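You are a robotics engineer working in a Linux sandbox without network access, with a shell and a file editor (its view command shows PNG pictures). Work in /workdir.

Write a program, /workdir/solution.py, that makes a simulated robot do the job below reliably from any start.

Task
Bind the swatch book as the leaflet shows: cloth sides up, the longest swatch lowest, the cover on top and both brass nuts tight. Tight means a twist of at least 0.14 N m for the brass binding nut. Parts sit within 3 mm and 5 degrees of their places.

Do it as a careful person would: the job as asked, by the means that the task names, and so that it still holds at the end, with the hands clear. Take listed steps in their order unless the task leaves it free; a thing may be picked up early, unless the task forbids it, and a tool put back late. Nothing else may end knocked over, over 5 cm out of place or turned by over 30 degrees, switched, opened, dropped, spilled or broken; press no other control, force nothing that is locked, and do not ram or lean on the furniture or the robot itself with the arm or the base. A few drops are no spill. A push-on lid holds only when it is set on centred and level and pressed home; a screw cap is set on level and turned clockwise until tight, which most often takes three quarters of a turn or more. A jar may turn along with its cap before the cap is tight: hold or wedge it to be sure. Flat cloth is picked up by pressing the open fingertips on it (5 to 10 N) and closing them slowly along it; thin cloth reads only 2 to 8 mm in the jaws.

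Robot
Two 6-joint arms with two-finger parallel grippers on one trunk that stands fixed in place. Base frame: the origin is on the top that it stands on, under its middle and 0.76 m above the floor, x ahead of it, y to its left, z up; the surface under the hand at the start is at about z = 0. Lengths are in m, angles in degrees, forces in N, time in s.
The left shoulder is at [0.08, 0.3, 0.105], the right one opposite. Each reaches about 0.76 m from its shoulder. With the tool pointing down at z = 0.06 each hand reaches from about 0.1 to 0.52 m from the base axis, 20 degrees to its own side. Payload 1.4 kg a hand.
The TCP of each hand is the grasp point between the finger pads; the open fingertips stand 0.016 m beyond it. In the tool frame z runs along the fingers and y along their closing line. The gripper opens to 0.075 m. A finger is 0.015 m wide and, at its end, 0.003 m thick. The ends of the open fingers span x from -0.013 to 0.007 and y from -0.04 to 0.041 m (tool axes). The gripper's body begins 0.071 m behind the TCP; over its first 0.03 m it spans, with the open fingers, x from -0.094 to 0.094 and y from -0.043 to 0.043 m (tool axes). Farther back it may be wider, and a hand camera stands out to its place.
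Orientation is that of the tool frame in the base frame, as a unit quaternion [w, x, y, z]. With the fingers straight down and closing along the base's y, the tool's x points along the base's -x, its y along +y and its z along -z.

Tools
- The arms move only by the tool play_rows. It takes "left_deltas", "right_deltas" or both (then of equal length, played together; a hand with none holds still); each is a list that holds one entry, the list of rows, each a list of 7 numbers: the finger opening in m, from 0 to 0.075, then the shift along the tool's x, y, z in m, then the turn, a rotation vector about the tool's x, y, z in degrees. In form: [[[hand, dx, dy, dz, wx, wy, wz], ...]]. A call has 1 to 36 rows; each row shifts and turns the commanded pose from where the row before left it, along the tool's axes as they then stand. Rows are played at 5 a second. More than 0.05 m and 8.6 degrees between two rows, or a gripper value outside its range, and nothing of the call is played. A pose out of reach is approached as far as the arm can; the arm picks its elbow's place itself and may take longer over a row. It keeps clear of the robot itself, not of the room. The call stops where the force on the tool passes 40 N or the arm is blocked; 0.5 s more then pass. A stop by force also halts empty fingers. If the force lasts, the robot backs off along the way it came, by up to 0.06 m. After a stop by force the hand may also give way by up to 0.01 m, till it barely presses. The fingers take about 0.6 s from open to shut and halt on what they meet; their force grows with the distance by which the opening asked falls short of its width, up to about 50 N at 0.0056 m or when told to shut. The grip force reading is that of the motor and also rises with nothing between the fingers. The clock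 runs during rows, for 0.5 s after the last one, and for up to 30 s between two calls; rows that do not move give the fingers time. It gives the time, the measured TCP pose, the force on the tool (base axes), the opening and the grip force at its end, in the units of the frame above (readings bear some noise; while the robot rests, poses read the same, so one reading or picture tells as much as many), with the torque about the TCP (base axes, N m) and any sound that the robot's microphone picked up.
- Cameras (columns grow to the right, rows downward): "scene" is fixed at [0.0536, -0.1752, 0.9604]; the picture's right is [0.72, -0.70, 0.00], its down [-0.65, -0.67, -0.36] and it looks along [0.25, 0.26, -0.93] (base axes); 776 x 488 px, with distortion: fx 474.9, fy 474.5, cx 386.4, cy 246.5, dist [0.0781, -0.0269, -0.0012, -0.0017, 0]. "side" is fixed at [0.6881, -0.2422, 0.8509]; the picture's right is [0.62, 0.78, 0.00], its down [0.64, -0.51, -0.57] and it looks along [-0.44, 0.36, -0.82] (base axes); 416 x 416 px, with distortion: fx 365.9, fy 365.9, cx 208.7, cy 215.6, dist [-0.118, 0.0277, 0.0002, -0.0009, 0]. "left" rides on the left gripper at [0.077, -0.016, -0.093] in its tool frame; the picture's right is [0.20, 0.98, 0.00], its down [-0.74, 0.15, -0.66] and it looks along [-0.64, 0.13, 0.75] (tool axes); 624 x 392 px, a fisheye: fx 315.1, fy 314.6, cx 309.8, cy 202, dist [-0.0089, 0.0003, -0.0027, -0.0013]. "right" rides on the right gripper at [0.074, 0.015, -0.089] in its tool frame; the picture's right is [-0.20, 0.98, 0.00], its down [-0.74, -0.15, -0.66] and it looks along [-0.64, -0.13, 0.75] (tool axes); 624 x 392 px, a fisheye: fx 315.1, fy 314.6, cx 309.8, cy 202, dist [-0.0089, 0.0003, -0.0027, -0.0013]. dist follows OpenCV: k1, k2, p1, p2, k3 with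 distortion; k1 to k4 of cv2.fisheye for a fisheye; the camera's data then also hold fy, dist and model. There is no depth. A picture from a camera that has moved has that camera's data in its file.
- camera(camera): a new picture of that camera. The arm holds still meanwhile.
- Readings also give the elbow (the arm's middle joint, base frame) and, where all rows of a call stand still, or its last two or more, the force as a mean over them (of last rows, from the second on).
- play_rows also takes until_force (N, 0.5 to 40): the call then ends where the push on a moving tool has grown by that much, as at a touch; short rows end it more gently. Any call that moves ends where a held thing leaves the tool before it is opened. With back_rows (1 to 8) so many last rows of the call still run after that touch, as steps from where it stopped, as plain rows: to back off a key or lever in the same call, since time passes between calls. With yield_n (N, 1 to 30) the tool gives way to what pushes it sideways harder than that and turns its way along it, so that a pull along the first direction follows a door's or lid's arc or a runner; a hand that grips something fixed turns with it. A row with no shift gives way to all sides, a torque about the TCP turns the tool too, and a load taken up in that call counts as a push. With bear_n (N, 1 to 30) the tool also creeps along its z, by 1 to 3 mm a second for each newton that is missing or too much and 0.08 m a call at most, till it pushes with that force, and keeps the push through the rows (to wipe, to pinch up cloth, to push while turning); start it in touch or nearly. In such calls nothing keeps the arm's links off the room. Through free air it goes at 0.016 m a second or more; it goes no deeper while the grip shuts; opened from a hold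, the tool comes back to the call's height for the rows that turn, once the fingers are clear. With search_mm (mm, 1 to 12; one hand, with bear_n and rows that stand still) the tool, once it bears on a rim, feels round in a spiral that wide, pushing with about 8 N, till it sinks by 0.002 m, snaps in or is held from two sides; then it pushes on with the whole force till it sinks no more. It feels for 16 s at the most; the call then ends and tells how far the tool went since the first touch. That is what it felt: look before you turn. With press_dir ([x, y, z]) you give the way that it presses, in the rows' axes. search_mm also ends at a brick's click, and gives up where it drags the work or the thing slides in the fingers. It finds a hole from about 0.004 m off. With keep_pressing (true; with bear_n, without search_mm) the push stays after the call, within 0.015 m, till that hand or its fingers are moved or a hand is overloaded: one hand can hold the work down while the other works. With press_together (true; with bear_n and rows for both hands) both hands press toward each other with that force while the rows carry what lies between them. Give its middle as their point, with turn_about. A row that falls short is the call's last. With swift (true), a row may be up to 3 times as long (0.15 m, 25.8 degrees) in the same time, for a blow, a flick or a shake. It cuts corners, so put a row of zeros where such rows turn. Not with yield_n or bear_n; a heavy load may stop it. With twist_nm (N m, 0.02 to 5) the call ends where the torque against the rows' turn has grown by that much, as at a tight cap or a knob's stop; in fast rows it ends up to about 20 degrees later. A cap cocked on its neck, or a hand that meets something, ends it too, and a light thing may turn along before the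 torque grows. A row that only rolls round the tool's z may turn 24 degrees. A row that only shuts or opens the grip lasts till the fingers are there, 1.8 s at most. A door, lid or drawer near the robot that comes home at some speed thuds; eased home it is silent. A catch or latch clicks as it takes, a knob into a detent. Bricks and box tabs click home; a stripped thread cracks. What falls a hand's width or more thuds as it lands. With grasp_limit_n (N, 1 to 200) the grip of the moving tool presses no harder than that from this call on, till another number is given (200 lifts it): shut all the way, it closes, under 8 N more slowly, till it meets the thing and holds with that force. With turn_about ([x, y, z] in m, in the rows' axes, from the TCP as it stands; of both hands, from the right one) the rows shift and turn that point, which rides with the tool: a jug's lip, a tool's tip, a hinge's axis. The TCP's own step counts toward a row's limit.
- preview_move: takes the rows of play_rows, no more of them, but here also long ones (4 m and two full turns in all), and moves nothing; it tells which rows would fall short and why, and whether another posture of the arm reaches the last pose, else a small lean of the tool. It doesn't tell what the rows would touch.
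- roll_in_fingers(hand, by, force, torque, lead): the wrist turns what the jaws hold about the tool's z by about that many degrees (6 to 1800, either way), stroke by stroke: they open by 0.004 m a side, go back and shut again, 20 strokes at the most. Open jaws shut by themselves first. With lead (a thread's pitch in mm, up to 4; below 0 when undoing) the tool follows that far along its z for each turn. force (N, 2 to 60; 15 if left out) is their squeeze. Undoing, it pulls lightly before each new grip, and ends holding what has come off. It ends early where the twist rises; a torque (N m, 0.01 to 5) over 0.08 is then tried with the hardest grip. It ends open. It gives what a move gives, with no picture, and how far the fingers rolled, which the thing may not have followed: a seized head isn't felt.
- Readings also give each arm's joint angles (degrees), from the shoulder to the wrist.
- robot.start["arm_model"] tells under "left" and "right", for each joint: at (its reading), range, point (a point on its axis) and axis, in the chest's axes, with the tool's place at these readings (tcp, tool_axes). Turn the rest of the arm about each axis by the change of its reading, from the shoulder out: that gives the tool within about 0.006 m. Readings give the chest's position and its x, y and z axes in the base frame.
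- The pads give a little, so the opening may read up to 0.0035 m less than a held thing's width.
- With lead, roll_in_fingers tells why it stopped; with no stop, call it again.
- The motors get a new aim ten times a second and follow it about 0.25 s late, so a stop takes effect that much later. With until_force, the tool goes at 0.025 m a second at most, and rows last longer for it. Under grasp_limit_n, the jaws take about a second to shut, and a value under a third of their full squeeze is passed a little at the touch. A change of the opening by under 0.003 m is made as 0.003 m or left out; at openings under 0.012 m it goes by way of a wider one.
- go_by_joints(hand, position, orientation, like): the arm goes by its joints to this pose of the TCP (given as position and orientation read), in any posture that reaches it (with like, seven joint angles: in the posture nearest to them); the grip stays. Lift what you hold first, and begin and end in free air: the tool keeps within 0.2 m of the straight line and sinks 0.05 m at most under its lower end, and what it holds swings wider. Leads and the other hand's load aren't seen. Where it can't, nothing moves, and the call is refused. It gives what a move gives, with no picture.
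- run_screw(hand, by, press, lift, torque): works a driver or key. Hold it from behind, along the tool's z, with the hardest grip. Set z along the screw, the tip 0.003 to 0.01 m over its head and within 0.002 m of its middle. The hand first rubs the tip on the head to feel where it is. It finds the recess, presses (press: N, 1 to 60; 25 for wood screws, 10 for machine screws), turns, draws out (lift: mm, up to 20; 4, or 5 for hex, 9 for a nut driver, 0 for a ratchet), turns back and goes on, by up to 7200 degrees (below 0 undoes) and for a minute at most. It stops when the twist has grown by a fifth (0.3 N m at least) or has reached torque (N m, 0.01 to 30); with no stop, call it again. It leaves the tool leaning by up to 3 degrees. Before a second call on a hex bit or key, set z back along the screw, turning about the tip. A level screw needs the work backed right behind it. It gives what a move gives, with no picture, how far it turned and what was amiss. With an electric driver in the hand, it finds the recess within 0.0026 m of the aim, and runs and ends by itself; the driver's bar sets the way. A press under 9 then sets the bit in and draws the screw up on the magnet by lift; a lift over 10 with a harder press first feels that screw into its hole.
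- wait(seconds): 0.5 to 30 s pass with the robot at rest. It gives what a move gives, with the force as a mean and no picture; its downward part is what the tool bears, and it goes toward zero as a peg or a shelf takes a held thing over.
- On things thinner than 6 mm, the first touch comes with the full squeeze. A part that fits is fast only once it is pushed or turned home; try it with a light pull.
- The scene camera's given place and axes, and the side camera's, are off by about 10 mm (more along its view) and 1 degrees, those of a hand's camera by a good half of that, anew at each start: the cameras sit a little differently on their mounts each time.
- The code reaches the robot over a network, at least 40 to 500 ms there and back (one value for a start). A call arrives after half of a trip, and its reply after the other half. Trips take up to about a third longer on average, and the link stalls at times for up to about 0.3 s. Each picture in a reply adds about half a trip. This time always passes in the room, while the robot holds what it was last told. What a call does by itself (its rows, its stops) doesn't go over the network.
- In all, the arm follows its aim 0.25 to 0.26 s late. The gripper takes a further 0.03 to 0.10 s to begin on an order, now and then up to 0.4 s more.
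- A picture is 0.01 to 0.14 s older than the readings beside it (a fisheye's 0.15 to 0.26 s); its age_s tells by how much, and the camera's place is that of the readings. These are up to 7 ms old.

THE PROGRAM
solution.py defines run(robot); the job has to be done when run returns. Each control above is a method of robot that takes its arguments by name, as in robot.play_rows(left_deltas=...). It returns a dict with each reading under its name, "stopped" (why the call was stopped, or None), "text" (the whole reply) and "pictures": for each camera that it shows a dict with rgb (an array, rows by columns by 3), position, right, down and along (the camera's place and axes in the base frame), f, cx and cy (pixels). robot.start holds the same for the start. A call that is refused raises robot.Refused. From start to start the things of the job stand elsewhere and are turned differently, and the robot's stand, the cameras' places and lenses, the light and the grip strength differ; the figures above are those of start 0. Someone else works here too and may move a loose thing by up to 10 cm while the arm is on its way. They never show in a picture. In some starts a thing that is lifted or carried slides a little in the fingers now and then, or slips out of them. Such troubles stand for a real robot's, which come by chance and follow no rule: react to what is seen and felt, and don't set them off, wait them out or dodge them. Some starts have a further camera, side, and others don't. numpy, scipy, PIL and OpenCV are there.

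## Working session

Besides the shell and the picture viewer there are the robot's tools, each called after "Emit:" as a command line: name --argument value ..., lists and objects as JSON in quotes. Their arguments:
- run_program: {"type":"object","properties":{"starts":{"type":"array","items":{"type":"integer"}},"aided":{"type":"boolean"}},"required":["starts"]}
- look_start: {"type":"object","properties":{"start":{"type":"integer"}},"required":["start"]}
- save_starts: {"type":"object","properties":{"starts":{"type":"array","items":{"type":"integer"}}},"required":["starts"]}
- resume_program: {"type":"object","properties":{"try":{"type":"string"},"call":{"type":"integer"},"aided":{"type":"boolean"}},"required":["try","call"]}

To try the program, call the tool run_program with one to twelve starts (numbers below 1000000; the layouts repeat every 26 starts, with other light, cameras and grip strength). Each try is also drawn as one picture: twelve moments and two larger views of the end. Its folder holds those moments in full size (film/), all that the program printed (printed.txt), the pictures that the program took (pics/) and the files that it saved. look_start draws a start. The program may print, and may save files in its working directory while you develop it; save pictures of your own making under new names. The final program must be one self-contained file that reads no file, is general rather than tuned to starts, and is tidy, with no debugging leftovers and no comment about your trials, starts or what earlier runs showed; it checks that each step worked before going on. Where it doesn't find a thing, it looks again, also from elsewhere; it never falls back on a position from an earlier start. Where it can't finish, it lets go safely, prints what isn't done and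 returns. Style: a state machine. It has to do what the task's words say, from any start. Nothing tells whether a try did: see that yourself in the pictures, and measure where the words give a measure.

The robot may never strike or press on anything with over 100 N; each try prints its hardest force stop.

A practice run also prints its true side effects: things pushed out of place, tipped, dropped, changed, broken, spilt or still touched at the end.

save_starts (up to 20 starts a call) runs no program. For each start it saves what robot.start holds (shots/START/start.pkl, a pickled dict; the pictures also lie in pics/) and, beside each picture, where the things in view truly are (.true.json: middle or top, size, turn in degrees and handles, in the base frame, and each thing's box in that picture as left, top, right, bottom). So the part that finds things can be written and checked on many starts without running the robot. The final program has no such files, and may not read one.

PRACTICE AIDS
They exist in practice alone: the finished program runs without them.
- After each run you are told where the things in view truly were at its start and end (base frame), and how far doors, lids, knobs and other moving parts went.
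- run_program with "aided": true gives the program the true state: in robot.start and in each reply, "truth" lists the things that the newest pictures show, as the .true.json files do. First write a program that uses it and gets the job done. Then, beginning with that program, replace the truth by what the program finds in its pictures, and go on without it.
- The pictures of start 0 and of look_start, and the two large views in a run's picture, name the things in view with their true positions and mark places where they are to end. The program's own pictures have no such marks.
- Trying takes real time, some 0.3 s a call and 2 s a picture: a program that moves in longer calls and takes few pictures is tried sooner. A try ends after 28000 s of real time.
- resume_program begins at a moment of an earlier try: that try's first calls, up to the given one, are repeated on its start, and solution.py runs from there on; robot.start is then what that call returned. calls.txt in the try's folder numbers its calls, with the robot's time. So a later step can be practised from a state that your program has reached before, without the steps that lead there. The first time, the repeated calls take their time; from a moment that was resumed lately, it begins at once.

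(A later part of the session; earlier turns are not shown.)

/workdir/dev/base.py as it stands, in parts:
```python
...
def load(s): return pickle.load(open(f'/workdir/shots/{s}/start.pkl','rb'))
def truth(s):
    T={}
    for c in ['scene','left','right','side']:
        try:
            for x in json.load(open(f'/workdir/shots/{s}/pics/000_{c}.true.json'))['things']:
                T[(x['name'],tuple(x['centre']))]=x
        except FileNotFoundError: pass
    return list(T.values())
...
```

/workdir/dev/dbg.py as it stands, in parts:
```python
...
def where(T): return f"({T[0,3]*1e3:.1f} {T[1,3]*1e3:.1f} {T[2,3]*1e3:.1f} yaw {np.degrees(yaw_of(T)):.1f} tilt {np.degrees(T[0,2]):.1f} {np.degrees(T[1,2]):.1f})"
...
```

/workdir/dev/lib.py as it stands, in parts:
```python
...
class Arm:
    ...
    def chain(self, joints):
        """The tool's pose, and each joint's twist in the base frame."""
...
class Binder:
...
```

```bash
cd /workdir && cat dev/off.py | head -70; cat dev/mock.py | head -90
```

```text
"""offline access to a run: exec the library + dev logging, load checkpoints, replay replies"""
import os, sys, glob, json, pickle
os.environ['REPLAY']='1'
exec(compile(''.join(open(f).read() for f in sorted(glob.glob('/workdir/src/*.py'))+['/workdir/dev/dbg.py','/workdir/dev/log.py']),'lib_all','exec'))
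def folder(run): return glob.glob(f'/workdir/runs/{run}*')[0] if not os.path.isdir(f'/workdir/runs/{run}') else f'/workdir/runs/{run}'
def cp(run, n):
    have=sorted(int(os.path.basename(f)[:-4]) for f in glob.glob(folder(run)+'/cp/*.pkl')); n=max(k for k in have if k<=n)
    name,B=pickle.load(open(folder(run)+f'/cp/{n}.pkl','rb')); return name,B,n
def pic(run, file, B, opening=.075):
    d=json.load(open(folder(run)+f'/pics/{file}.json')); d['rgb']=cv2.imread(folder(run)+f'/pics/{file}.png')[...,::-1].copy()
    side=file.split('_')[1]
    if side not in B.arms: return Picture(d)
    a=B.arms[side]; read=camera_pose(d)@inverse(a.nominal_mount); a.joints=a.solve(read,a.posture(read)[0],a.chain)[0]; a.opening=opening; B.arm=a
    return a.picture_from(d)
class Replay:
    class Refused(Exception): pass
    def __init__(s, run, n=0):
        s.dir=folder(run); f=open(s.dir+'/replies.pkl','rb'); s.R=[]
        try:
            while True: s.R.append(pickle.load(f))
        except EOFError: pass
        s.start=s.R.pop(0)[3]; files=[f for f in sorted(glob.glob(s.dir+'/pics/*.png')) if not os.path.basename(f).startswith('000')]
        cams=[r for r in s.R if r[1]=='camera']; s.files={r[0]:f for r,f in zip(cams,files)}; s.seek(n)
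    def seek(s,n): s.i=sum(r[0]<=n for r in s.R)
    def __getattr__(s, name):
        def call(**k):
            if s.i>=len(s.R): raise SystemExit('replay ended')
            n,what,args,r=s.R[s.i]
            if name=='camera':
                while what!='camera':
                    for a in s.B.arms.values(): a.take(r)
                    s.i+=1; n,what,args,r=s.R[s.i]
                s.i+=1; c=args['camera']
                if c!=k['camera']: raise SystemExit(f'replay diverged at {n}')
                return {**r,'pictures':{c:{**r['pictures'][c],'rgb':cv2.imread(s.files[n])[...,::-1].copy()}}}
            if what=='camera': return [x for x in s.R[:s.i] if x[1]!='camera'][-1][3]
            s.i+=1; return r
        return call
def resume(run, n=None):
    if n is None: R=Replay(run); B=Binder(Proxy(R)); R.B=B; return B.prepare,B
    name,B,n=cp(run,n); R=Replay(run,n); R.B=B; B.robot=Proxy(R,n)
    for a in B.arms.values(): a.robot=B.robot
    return getattr(B,name),B
def steps(state, count):
    for _ in range(count):
        state=state()
        if not state: break
    return state
def at(run, n):
    """Binder and picture of camera call n"""
    R=Replay(run); n=min(x[0] for x in R.R if x[0]>=n and x[1]=='camera'); name,B,k=cp(run,n-1); B.robot=Proxy(R,n)
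    for a in B.arms.values():
        a.robot=B.robot; last=[x for x in R.R if x[0]<n and x[1]!='camera']
        if last: a.take(last[-1][3])
    _,_,args,r=[x for x in R.R if x[0]==n][0]; c=args['camera']; d={**r['pictures'][c],'rgb':cv2.imread(R.files[n])[...,::-1].copy()}; B.robot.truth=r.get('truth',[])
    if c not in B.arms: return B,Picture(d)
    B.arm=B.arms[c]; return B,B.arm.picture_from(d)
def view(p,*items,name='a',k=2):
    overlay('/tmp/ov',p,*items,k=k); cv2.imwrite(f'/workdir/v/{name}.png',cv2.imread('/tmp/ov.jpg'))
def bank(*patterns, states=None):
    for f in sorted(f for p in patterns for f in glob.glob(f'/workdir/dev/bank/{p}.pkl')):
        for e in pickle.load(open(f,'rb')):
            if states is None or e['state'] in states: yield e
def opened(e):
    a=pickle.loads(e['arm']); return a,a.picture_from({**e['data'],'rgb':cv2.imread(e['file'])[...,::-1].copy()})
"""control-flow smoke test: ideal arm, vision that agrees with every guess"""
import sys, random; sys.path.insert(0,'/workdir/dev')
exec(open('/workdir/dev/off.py').read())
from base import load, truth
s=int(sys.argv[1]); fail=float(sys.argv[2]) if len(sys.argv)>2 else 0; random.seed(int(sys.argv[3]) if len(sys.argv)>3 else 0)
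class Mock:
    class Refused(Exception): pass
    def __init__(m): m.start=load(s); m.r={k:v for k,v in m.start.items() if k!='pictures'}; m.r.update(stopped=None,text=''); m.calls=0
    def play_rows(m,**k):
        side='left' if 'left_deltas' in k else 'right'; rows=k[side+'_deltas'][0]; a=m.B.arms[side]; T=a.command; q=a.joints
        assert 1<=len(rows)<=36
        for r in rows:
            lim=3 if k.get('swift') else 1
            assert np.linalg.norm(r[1:4])<=.05*lim and np.linalg.norm(r[4:])<=8.6*lim and 0<=r[0]<=.075,(r,k.keys())
            T=T@twist(np.r_[np.radians(r[4:]),r[1:4]]); q=a.solve(T,q,a.chain)[0]
        x,y,z,w=Rotation.from_matrix(T[:3,:3]).as_quat(); j=np.zeros(7); j[a.JOINTS]=np.degrees(q)
        m.r={**m.r,side+'_position':T[:3,3],side+'_orientation':[w,x,y,z],side+'_joint angles':j,side+'_opening':rows[-1][0] or m.B.part.width,'t':m.r['t']+.2*len(rows)+.8,
             'stopped':'twist' if 'twist_nm' in k and m.B.turns>5.3 else 'force' if random.random()<fail else None}
        return m.r
    def camera(m,camera): return {**m.r,'pictures':{camera:m.start['pictures'][camera]}}
    def preview_move(m,**k): return {**m.r,'text':'ok'}
def fit(p,outline,guess,doubt,reach=6,mask=None,start=None):
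    runs=outline(inverse(guess)[:3,3]); ok=random.random()>fail*8
    f=Fit(guess,np.eye(6),{k:len(v)*ok for k,v in runs.items()},{k:len(v) for k,v in runs.items()},1.); LAST.setdefault('fits',[]).append(f); return f
Picture.fit=fit; Picture.best_shift=lambda p,o,g,*a:g
T=truth(s); SP=[]
for x in T:
    if 'canvas swatch' in x['name'] or 'book cover' in x['name']: SP.append((x['size'][0],flat(*x['centre'][:2],.017,x['yaw']*DEG)@shift(-x['size'][0]/2-SPINE)))
    if 'binding nut' in x['name']: SP.append((0.,flat(*x['centre'][:2],.014,0)))
def finder(nut):
    def f(p,h):
        for l,fr in SP:
            if (l==0)==nut: yield Spot(l,fr,.2)
    return f
find_plates,find_nuts=finder(False),finder(True); Plate.find,Nut.find=staticmethod(find_plates),staticmethod(find_nuts)
JIG=flat(.28,.06+JIG_MIDDLE,0,-90*DEG)
find_jig=lambda p: Fit(inverse(p.eye)@JIG,np.eye(6),{},{},1.)
_g=Binder.grasp
def grasp(B):
    SP[:]=[x for x in SP if apart(x[1],B.plan.frame)>.01]; return _g(B)
Binder.grasp=grasp
_l=Binder.lower_and_let_go
def low(B,place,floor):
    if floor<.005: SP.append((B.part.length,place))
    return _l(B,place,floor)
Binder.lower_and_let_go=low
_t=Binder.is_threaded
m=Mock(); B=m.B=Binder(Proxy(m)); B.run(); print('END',B.robot.t,B.robot.n,len(B.todo))
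```

```bash
cd /workdir && python3 - <<'E'
import re,glob,numpy as np
L=[175,164,153,142,131,120,109,98,87]
for f in sorted(glob.glob('runs/015_*/log.txt')):
    last=None; k=0; st=''
    for ln in open(f):
        m=re.match(r'\s*[\d.]+ #(\d+) (\w+) \[(\d+)\] (\w+)',ln)
        if m:
            st=m[2]; k=int(m[3]); n=m[1]
            if st=='grasp': last=np.zeros(3)
        m=re.match(r'\s+held\s+\[([-\d. ]+)\|([-\d. ]+)\]',ln)
        if m and last is not None:
            t=np.array(m[1].split(),float); r=np.array(m[2].split(),float)
            mid=(L[k]/2-37) if k<9 else 0
            p=np.array([mid,0,-2 if k<9 else -5]); d=t+np.cross(np.radians(r),p); cur=np.array([d[0],d[2],r[1]])
            if np.hypot(*(cur-last)[:2])>2.5 or abs(cur[2]-last[2])>4: print(f[5:16],n,st,k,'dx dz swing',np.round(last,1),'->',np.round(cur,1))
            last=cur
E
grep -h END runs/015_*/log.txt
```

```text
015_start0/ 184 line_up 5 dx dz swing [0. 0. 0.] -> [-1.9 -2.6  0.3]
015_start0/ 235 thread 7 dx dz swing [-0.1  0.1  0.3] -> [-0.1 -3.2 -3.8]
015_start0/ 278 line_up 9 dx dz swing [0. 0. 0.] -> [-0.4  0.4  4.4]
015_start0/ 278 line_up 9 dx dz swing [-0.4  0.4  4.4] -> [ 0.  -0.2 -2.6]
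015_start0/ 330 line_up 10 dx dz swing [0. 0. 0.] -> [-1.2 -4.1 -0.4]
015_start0/ 410 line_up 10 dx dz swing [0. 0. 0.] -> [-2.6 -1.1 -2. ]
015_start1/ 92 line_up 3 dx dz swing [0. 0. 0.] -> [0.8 2.9 0.1]
015_start1/ 110 line_up 3 dx dz swing [0. 0. 0.] -> [ 1.3 -2.2  0.1]
015_start1/ 154 line_up 5 dx dz swing [0. 0. 0.] -> [ 2.6  2.3 -0. ]
015_start18 38 line_up 0 dx dz swing [0. 0. 0.] -> [-0.1  2.6 -0.2]
015_start18 38 line_up 0 dx dz swing [-0.1  2.6 -0.2] -> [-0.4 -0.5 -0.4]
015_start18 107 line_up 3 dx dz swing [0. 0. 0.] -> [ 2.2  2.8 -0.5]
015_start18 193 line_up 6 dx dz swing [0. 0. 0.] -> [ 1.4  2.2 -0.4]
015_start18 238 line_up 8 dx dz swing [-0.9  2.2 -0.5] -> [-0.5 -1.4 -5.1]
015_start18 380 line_up 10 dx dz swing [0. 0. 0.] -> [ 2.  -2.2 -1.1]
015_start2/ 26 line_up 0 dx dz swing [ 0.7  1.9 -0.5] -> [ 0.7 -3.7 -1. ]
015_start2/ 96 line_up 3 dx dz swing [0. 0. 0.] -> [-0.3  3.7  0. ]
015_start2/ 164 line_up 6 dx dz swing [0. 0. 0.] -> [-0.6  2.9 -0.3]
015_start25 163 thread 4 dx dz swing [-0.4  0.1  0.1] -> [-0.3 -5.1 -0.7]
015_start25 184 line_up 5 dx dz swing [0. 0. 0.] -> [ 1.2  2.7 -0.2]
015_start25 293 line_up 9 dx dz swing [0. 0. 0.] -> [-0.7 -0.4  5.3]
015_start25 293 line_up 9 dx dz swing [-0.7 -0.4  5.3] -> [-0.1 -1.  -2.4]
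015_start4/ 31 line_up 0 dx dz swing [0. 0. 0.] -> [-2.8  0.2 -0.3]
015_start5/ 52 line_up 0 dx dz swing [0. 0. 0.] -> [-0.7 -2.8 -0.6]
015_start7/ 66 thread 1 dx dz swing [-0.3  1.5  0.2] -> [-0.3 -1.3  1.2]
015_start7/ 151 line_up 5 dx dz swing [0. 0. 0.] -> [0.1 2.6 0.1]
015_start7/ 151 line_up 5 dx dz swing [0.1 2.6 0.1] -> [-2.4 -4.5 -0.4]
015_start7/ 172 line_up 6 dx dz swing [0. 0. 0.] -> [ 0.1  3.2 -0.1]
015_start9/ 116 set_down 1 dx dz swing [0. 0. 0.] -> [-0.2 -3.9 -0.7]
END 959.8 495 previews 9 todo 0
END 669.2 395 previews 20 todo 1
END 284.9 177 previews 40 todo 8
END 902.4 445 previews 16 todo 0
END 591.1 329 previews 4 todo 0
END 786.3 485 previews 44 todo 0
END 81.0 43 previews 0 todo 11
END 712.0 397 previews 4 todo 0
END 168.6 333 previews 256 todo 10
END 322.4 406 previews 305 todo 10
END 658.4 359 previews 8 todo 0
END 208.0 127 previews 27 todo 10
```

View /workdir/start0/pics/000_scene.png

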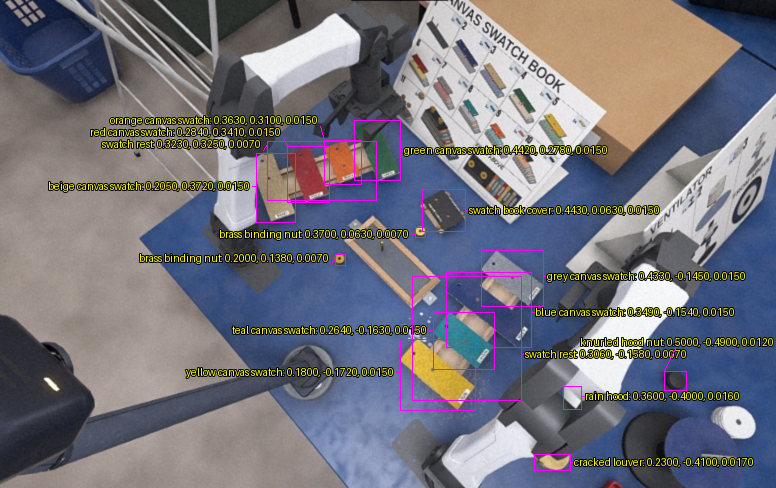

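```bash
cd /workdir && grep -n -A14 "line_up \[9\]\|line_up \[10\]" runs/015_start7/log.txt | grep -v "book\|settled" | cut -c1-230 | head -40; python3 - <<'E'
exec(open('/workdir/dev/off.py').read())
from base import load, truth
class R: pass
r=R(); r.start=load(0); B=Binder(r)
a=B.arms['left']
for q in [(0,-20,95,85,90,0),(-45,-20,95,85,90,0),(-60,-20,95,85,90,0),(-60,-30,100,85,90,0),(-60,-35,100,88,90,0)]:
    T=a.chain(np.radians(q))[0]; print(q,where(T))
print(np.degrees(a.limits).T)
E
```

```text
232: 389.9 #251 line_up [9] left
233-    held  [-1.2 0.3 -0.1 | -0.5 -1.7 0.0] at [56.7 -131.5 33.3 | 0.4 -1.5 47.2] rim:36/48 bore:8/20 wall:17/22 op 19.4 TRUE(147 182 87 yaw 33 tilt 0) TRUE(169 59 7 yaw -137 tilt 0)
234-    held  [-1.2 0.2 -0.1 | -0.9 -2.1 0.0] at [-15.3 1.2 24.8 | 1.0 -1.2 177.5] rim:39/48 bore:10/20 wall:16/22 op 19.4 TRUE(282 253 81 yaw 163 tilt 1) TRUE(169 59 7 yaw -137 tilt 0)
236- 396.9 #255 thread [9] left
237-    held  [-1.3 0.2 -0.1 | -1.1 -1.4 0.0] at [-0.0 0.5 13.9 | -0.6 -0.8 177.7] rim:35/48 bore:12/20 wall:15/22 op 19.4 TRUE(281 238 70 yaw 163 tilt 2) TRUE(169 59 7 yaw -137 tilt 0)
240-    held  [-1.3 0.2 0.0 | -1.3 -0.9 0.0] at [0.7 1.7 8.0 | -0.5 -0.9 177.0] rim:35/48 bore:12/20 wall:15/22 op 19.4 TRUE(282 236 64 yaw 162 tilt 1) TRUE(169 59 7 yaw -137 tilt 0)
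241-    held  [-1.3 0.2 0.0 | -1.4 -1.1 0.0] at [1.0 2.0 7.9 | -1.0 -1.6 177.0] rim:38/48 bore:10/20 wall:15/22 op 19.4 TRUE(283 236 64 yaw 163 tilt 2) TRUE(169 59 7 yaw -137 tilt 0)
242-    held  [-1.3 0.2 -0.1 | -1.4 -1.7 0.0] at [0.2 0.8 14.1 | 0.6 -0.5 177.0] rim:36/48 bore:10/20 wall:15/22 op 19.4 TRUE(281 236 70 yaw 162 tilt 1) TRUE(169 59 7 yaw -137 tilt 0)
245-    held  [-1.3 0.2 -0.0 | -1.4 -2.3 -0.0] at [0.4 0.2 4.4 | 1.2 0.1 177.0] rim:36/48 bore:10/20 wall:16/22 op 19.4 TRUE(280 236 60 yaw 162 tilt 1) TRUE(169 59 7 yaw -137 tilt 0)
246- 416.2 #271 start_nut [9] left
--
300: 532.7 #312 line_up [10] left
301-    held  [-1.5 0.5 -0.4 | -0.2 -1.9 -0.3] at [133.2 -109.7 31.4 | -0.7 -1.7 2.4] rim:38/48 bore:7/20 wall:17/22 op 19.4 TRUE(281 236 54 yaw 157 tilt 0) TRUE(168 57 84 yaw -136 tilt 0)
302-    held  [-2.1 0.3 -0.1 | -0.0 -1.4 -0.3] at [-13.2 3.5 23.7 | -0.7 0.2 165.6] rim:37/48 bore:11/20 wall:15/22 op 19.2 TRUE(281 236 54 yaw 157 tilt 0) TRUE(283 199 80 yaw 30 tilt 2)
304- 541.0 #316 thread [10] left
305-    held  [-2.6 0.3 0.7 | 0.3 -1.2 -0.3] at [0.5 -1.0 14.8 | -0.9 0.5 165.6] rim:32/48 bore:12/20 wall:16/22 op 19.2 TRUE(281 236 54 yaw 157 tilt 0) TRUE(279 187 71 yaw 30 tilt 2)
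308-    held  [-2.5 0.2 0.4 | 0.6 -1.9 -0.2] at [-0.8 0.2 4.2 | 1.4 -0.2 165.5] rim:35/48 bore:12/20 wall:18/22 op 19.2 TRUE(280 237 54 yaw 157 tilt 1) TRUE(280 189 60 yaw 30 tilt 1)
309- 548.4 #323 start_nut [10] left
310-    turned False 0.51 (1.5 -0.4 3.9 yaw -41.8 tilt -0.2 -0.1) j6 -91 F [ 0.9 -0.4  1.5] M [-0.16, -0.04, 0.04] op 19.4 32.7
311- 554.8 #324 wind_back [10] left
312-    nut True (-0.1 0.8 5.5 yaw 0.0 tilt 0.0 0.0) in hand [-1.48 -2.69  4.11] rim:43/48 bore:13/20 wall:16/22 TRUE(281 236 54 yaw 157 tilt 0) TRUE(280 188 59 yaw -177 tilt 0)
313- 558.9 #326 run_down [10] left
314-    turned False 1.02 (0.6 0.4 4.7 yaw -41.7 tilt 0.6 0.0) j6 -93 F [ 1.6 -0.6  0.3] M [-0.15, -0.03, 0.08] op 20.0 12.5Traceback (most recent call last):
  File "<stdin>", line 2, in <module>
ModuleNotFoundError: No module named 'base'
```

```bash
cd /workdir && python3 - <<'E'
import cv2,numpy as np,glob
ims=[]
for s in (1,3,5,8,10,13,16,19,22):
    f=sorted(glob.glob(f'shots/{s}/pics/*scene.png'))[0]; im=cv2.imread(f); im=cv2.resize(im,(517,325)); cv2.putText(im,str(s),(5,20),0,.7,(0,255,255),2); ims.append(im)
cv2.imwrite('v/a.png',np.vstack([np.hstack(ims[i:i+3]) for i in (0,3,6)]))
E
```

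```text
(no output)
```

View /workdir/v/a.png

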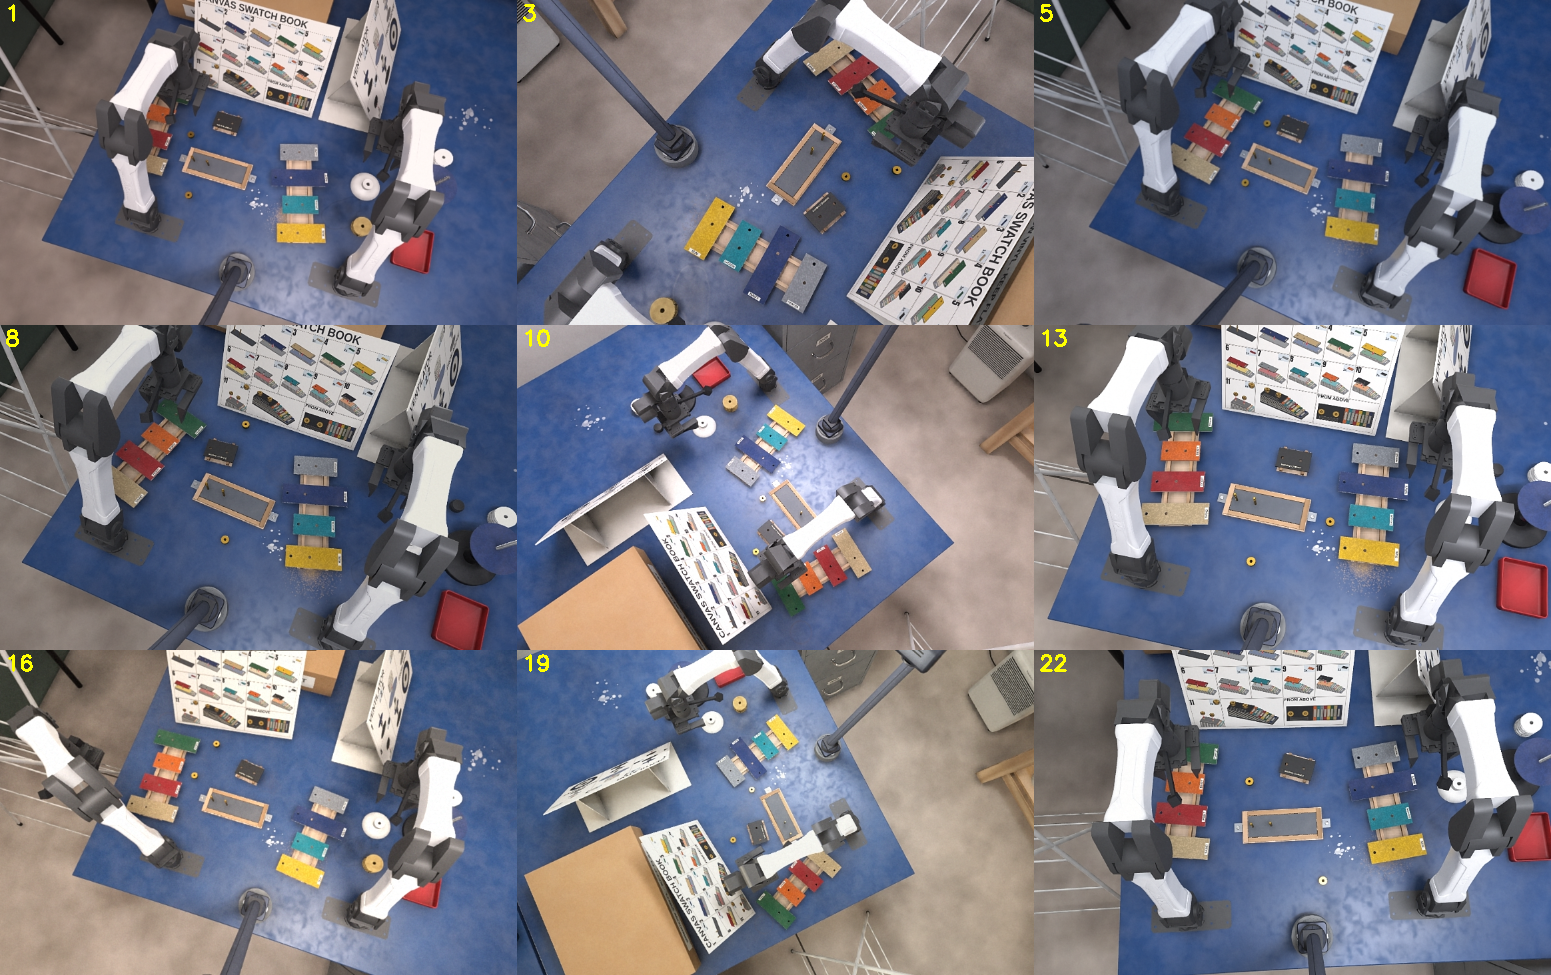

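```bash
cd /workdir/dev && python3 - <<'E'
exec(open('/workdir/dev/off.py').read())
sys.path.insert(0,'/workdir/dev')
from base import load, truth
class R: pass
r=R(); r.start=load(0); B=Binder(r)
a=B.arms['left']
for q in [(0,-20,95,85,90,0),(-45,-20,95,85,90,0),(0,-30,100,85,90,0),(0,-25,90,85,90,0),(0,-30,95,90,90,0),(0,-25,85,88,90,0),(0,-35,100,88,90,0)]:
    T=a.chain(np.radians(q))[0]; print(q,where(T))
print(np.degrees(a.limits).T)
for s in range(26):
    st=load(s); out=[]
    for x in truth(s):
        top=x['centre'][2]+x['size'][2]/2
        if top>.05 and 'book back' not in x['name']: out.append(f"{x['name'][:14]}({x['centre'][0]:.2f},{x['centre'][1]:.2f}) r{x['size'][0]/2:.2f} top {top:.2f}")
    print(s,np.round(st['left_position'],2),np.round(st['right_position'],2),'; '.join(out))
E
```

```text
(0, -20, 95, 85, 90, 0) (251.4 300.2 233.7 yaw 180.0 tilt 19.6 0.0)
(-45, -20, 95, 85, 90, 0) (195.3 435.7 233.7 yaw -135.0 tilt 13.9 13.9)
(0, -30, 100, 85, 90, 0) (219.1 300.2 237.5 yaw 180.0 tilt 24.2 0.0)
(0, -25, 90, 85, 90, 0) (246.9 300.2 272.2 yaw 180.0 tilt 28.7 0.0)
(0, -30, 95, 90, 90, 0) (206.1 300.2 255.2 yaw 180.0 tilt 24.2 0.0)
(0, -25, 85, 88, 90, 0) (240.4 300.2 291.7 yaw 180.0 tilt 30.4 0.0)
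(0, -35, 100, 88, 90, 0) (194.9 300.2 245.2 yaw 180.0 tilt 26.0 0.0)
[[-148.  -88.    2.  -88.    2. -118.]
 [ 173.  118.  175.   88.  178.  118.]]
0 [0.4  0.3  0.12] [ 0.4  -0.3   0.12] 
1 [0.4  0.3  0.12] [ 0.4  -0.3   0.12] cover pole(0.38,-0.45) r0.07 top 0.20
2 [0.4  0.3  0.12] [ 0.4  -0.3   0.12] cover pole(0.38,-0.45) r0.07 top 0.20
3 [0.4  0.3  0.13] [ 0.4  -0.3   0.13] cover pole(0.38,-0.45) r0.07 top 0.20
4 [0.4  0.3  0.12] [ 0.4  -0.3   0.12] 
5 [0.4  0.3  0.12] [ 0.4  -0.3   0.12] 
6 [0.4  0.3  0.12] [ 0.4  -0.3   0.12] 
7 [0.4  0.3  0.12] [ 0.4  -0.3   0.12] cover pole(0.38,-0.45) r0.07 top 0.20
8 [0.4  0.3  0.12] [ 0.4  -0.3   0.12] 
9 [0.4  0.3  0.12] [ 0.4  -0.3   0.12] 
10 [0.4  0.3  0.12] [ 0.4  -0.3   0.12] cover pole(0.38,-0.45) r0.07 top 0.20
11 [0.4  0.3  0.12] [ 0.4  -0.3   0.12] cover pole(0.38,-0.50) r0.07 top 0.20
12 [0.4  0.3  0.11] [ 0.4  -0.3   0.12] 
13 [0.4  0.3  0.11] [ 0.4  -0.3   0.12] 
14 [0.4  0.3  0.12] [ 0.4  -0.3   0.12] cover pole(0.38,-0.45) r0.07 top 0.20
15 [0.4  0.3  0.11] [ 0.4  -0.3   0.12] 
16 [0.19 0.63 0.12] [ 0.4  -0.3   0.12] cover pole(0.38,-0.45) r0.07 top 0.20
17 [0.4  0.3  0.12] [ 0.4  -0.3   0.13] cover pole(0.38,-0.45) r0.07 top 0.20
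18 [0.4  0.3  0.11] [ 0.4  -0.3   0.13] cover pole(0.38,-0.45) r0.07 top 0.20
19 [0.4  0.3  0.12] [ 0.39 -0.3   0.13] cover pole(0.38,-0.45) r0.07 top 0.20
20 [0.4  0.3  0.13] [ 0.4  -0.3   0.13] 
21 [0.4  0.3  0.12] [ 0.4  -0.3   0.12] 
22 [0.4  0.3  0.12] [ 0.4  -0.3   0.12] 
23 [0.19 0.63 0.12] [ 0.4  -0.3   0.12] cover pole(0.38,-0.45) r0.07 top 0.20
24 [0.4  0.3  0.12] [ 0.4  -0.3   0.12] cover pole(0.38,-0.45) r0.07 top 0.20
25 [0.4  0.3  0.12] [ 0.39 -0.22  0.12] 
```

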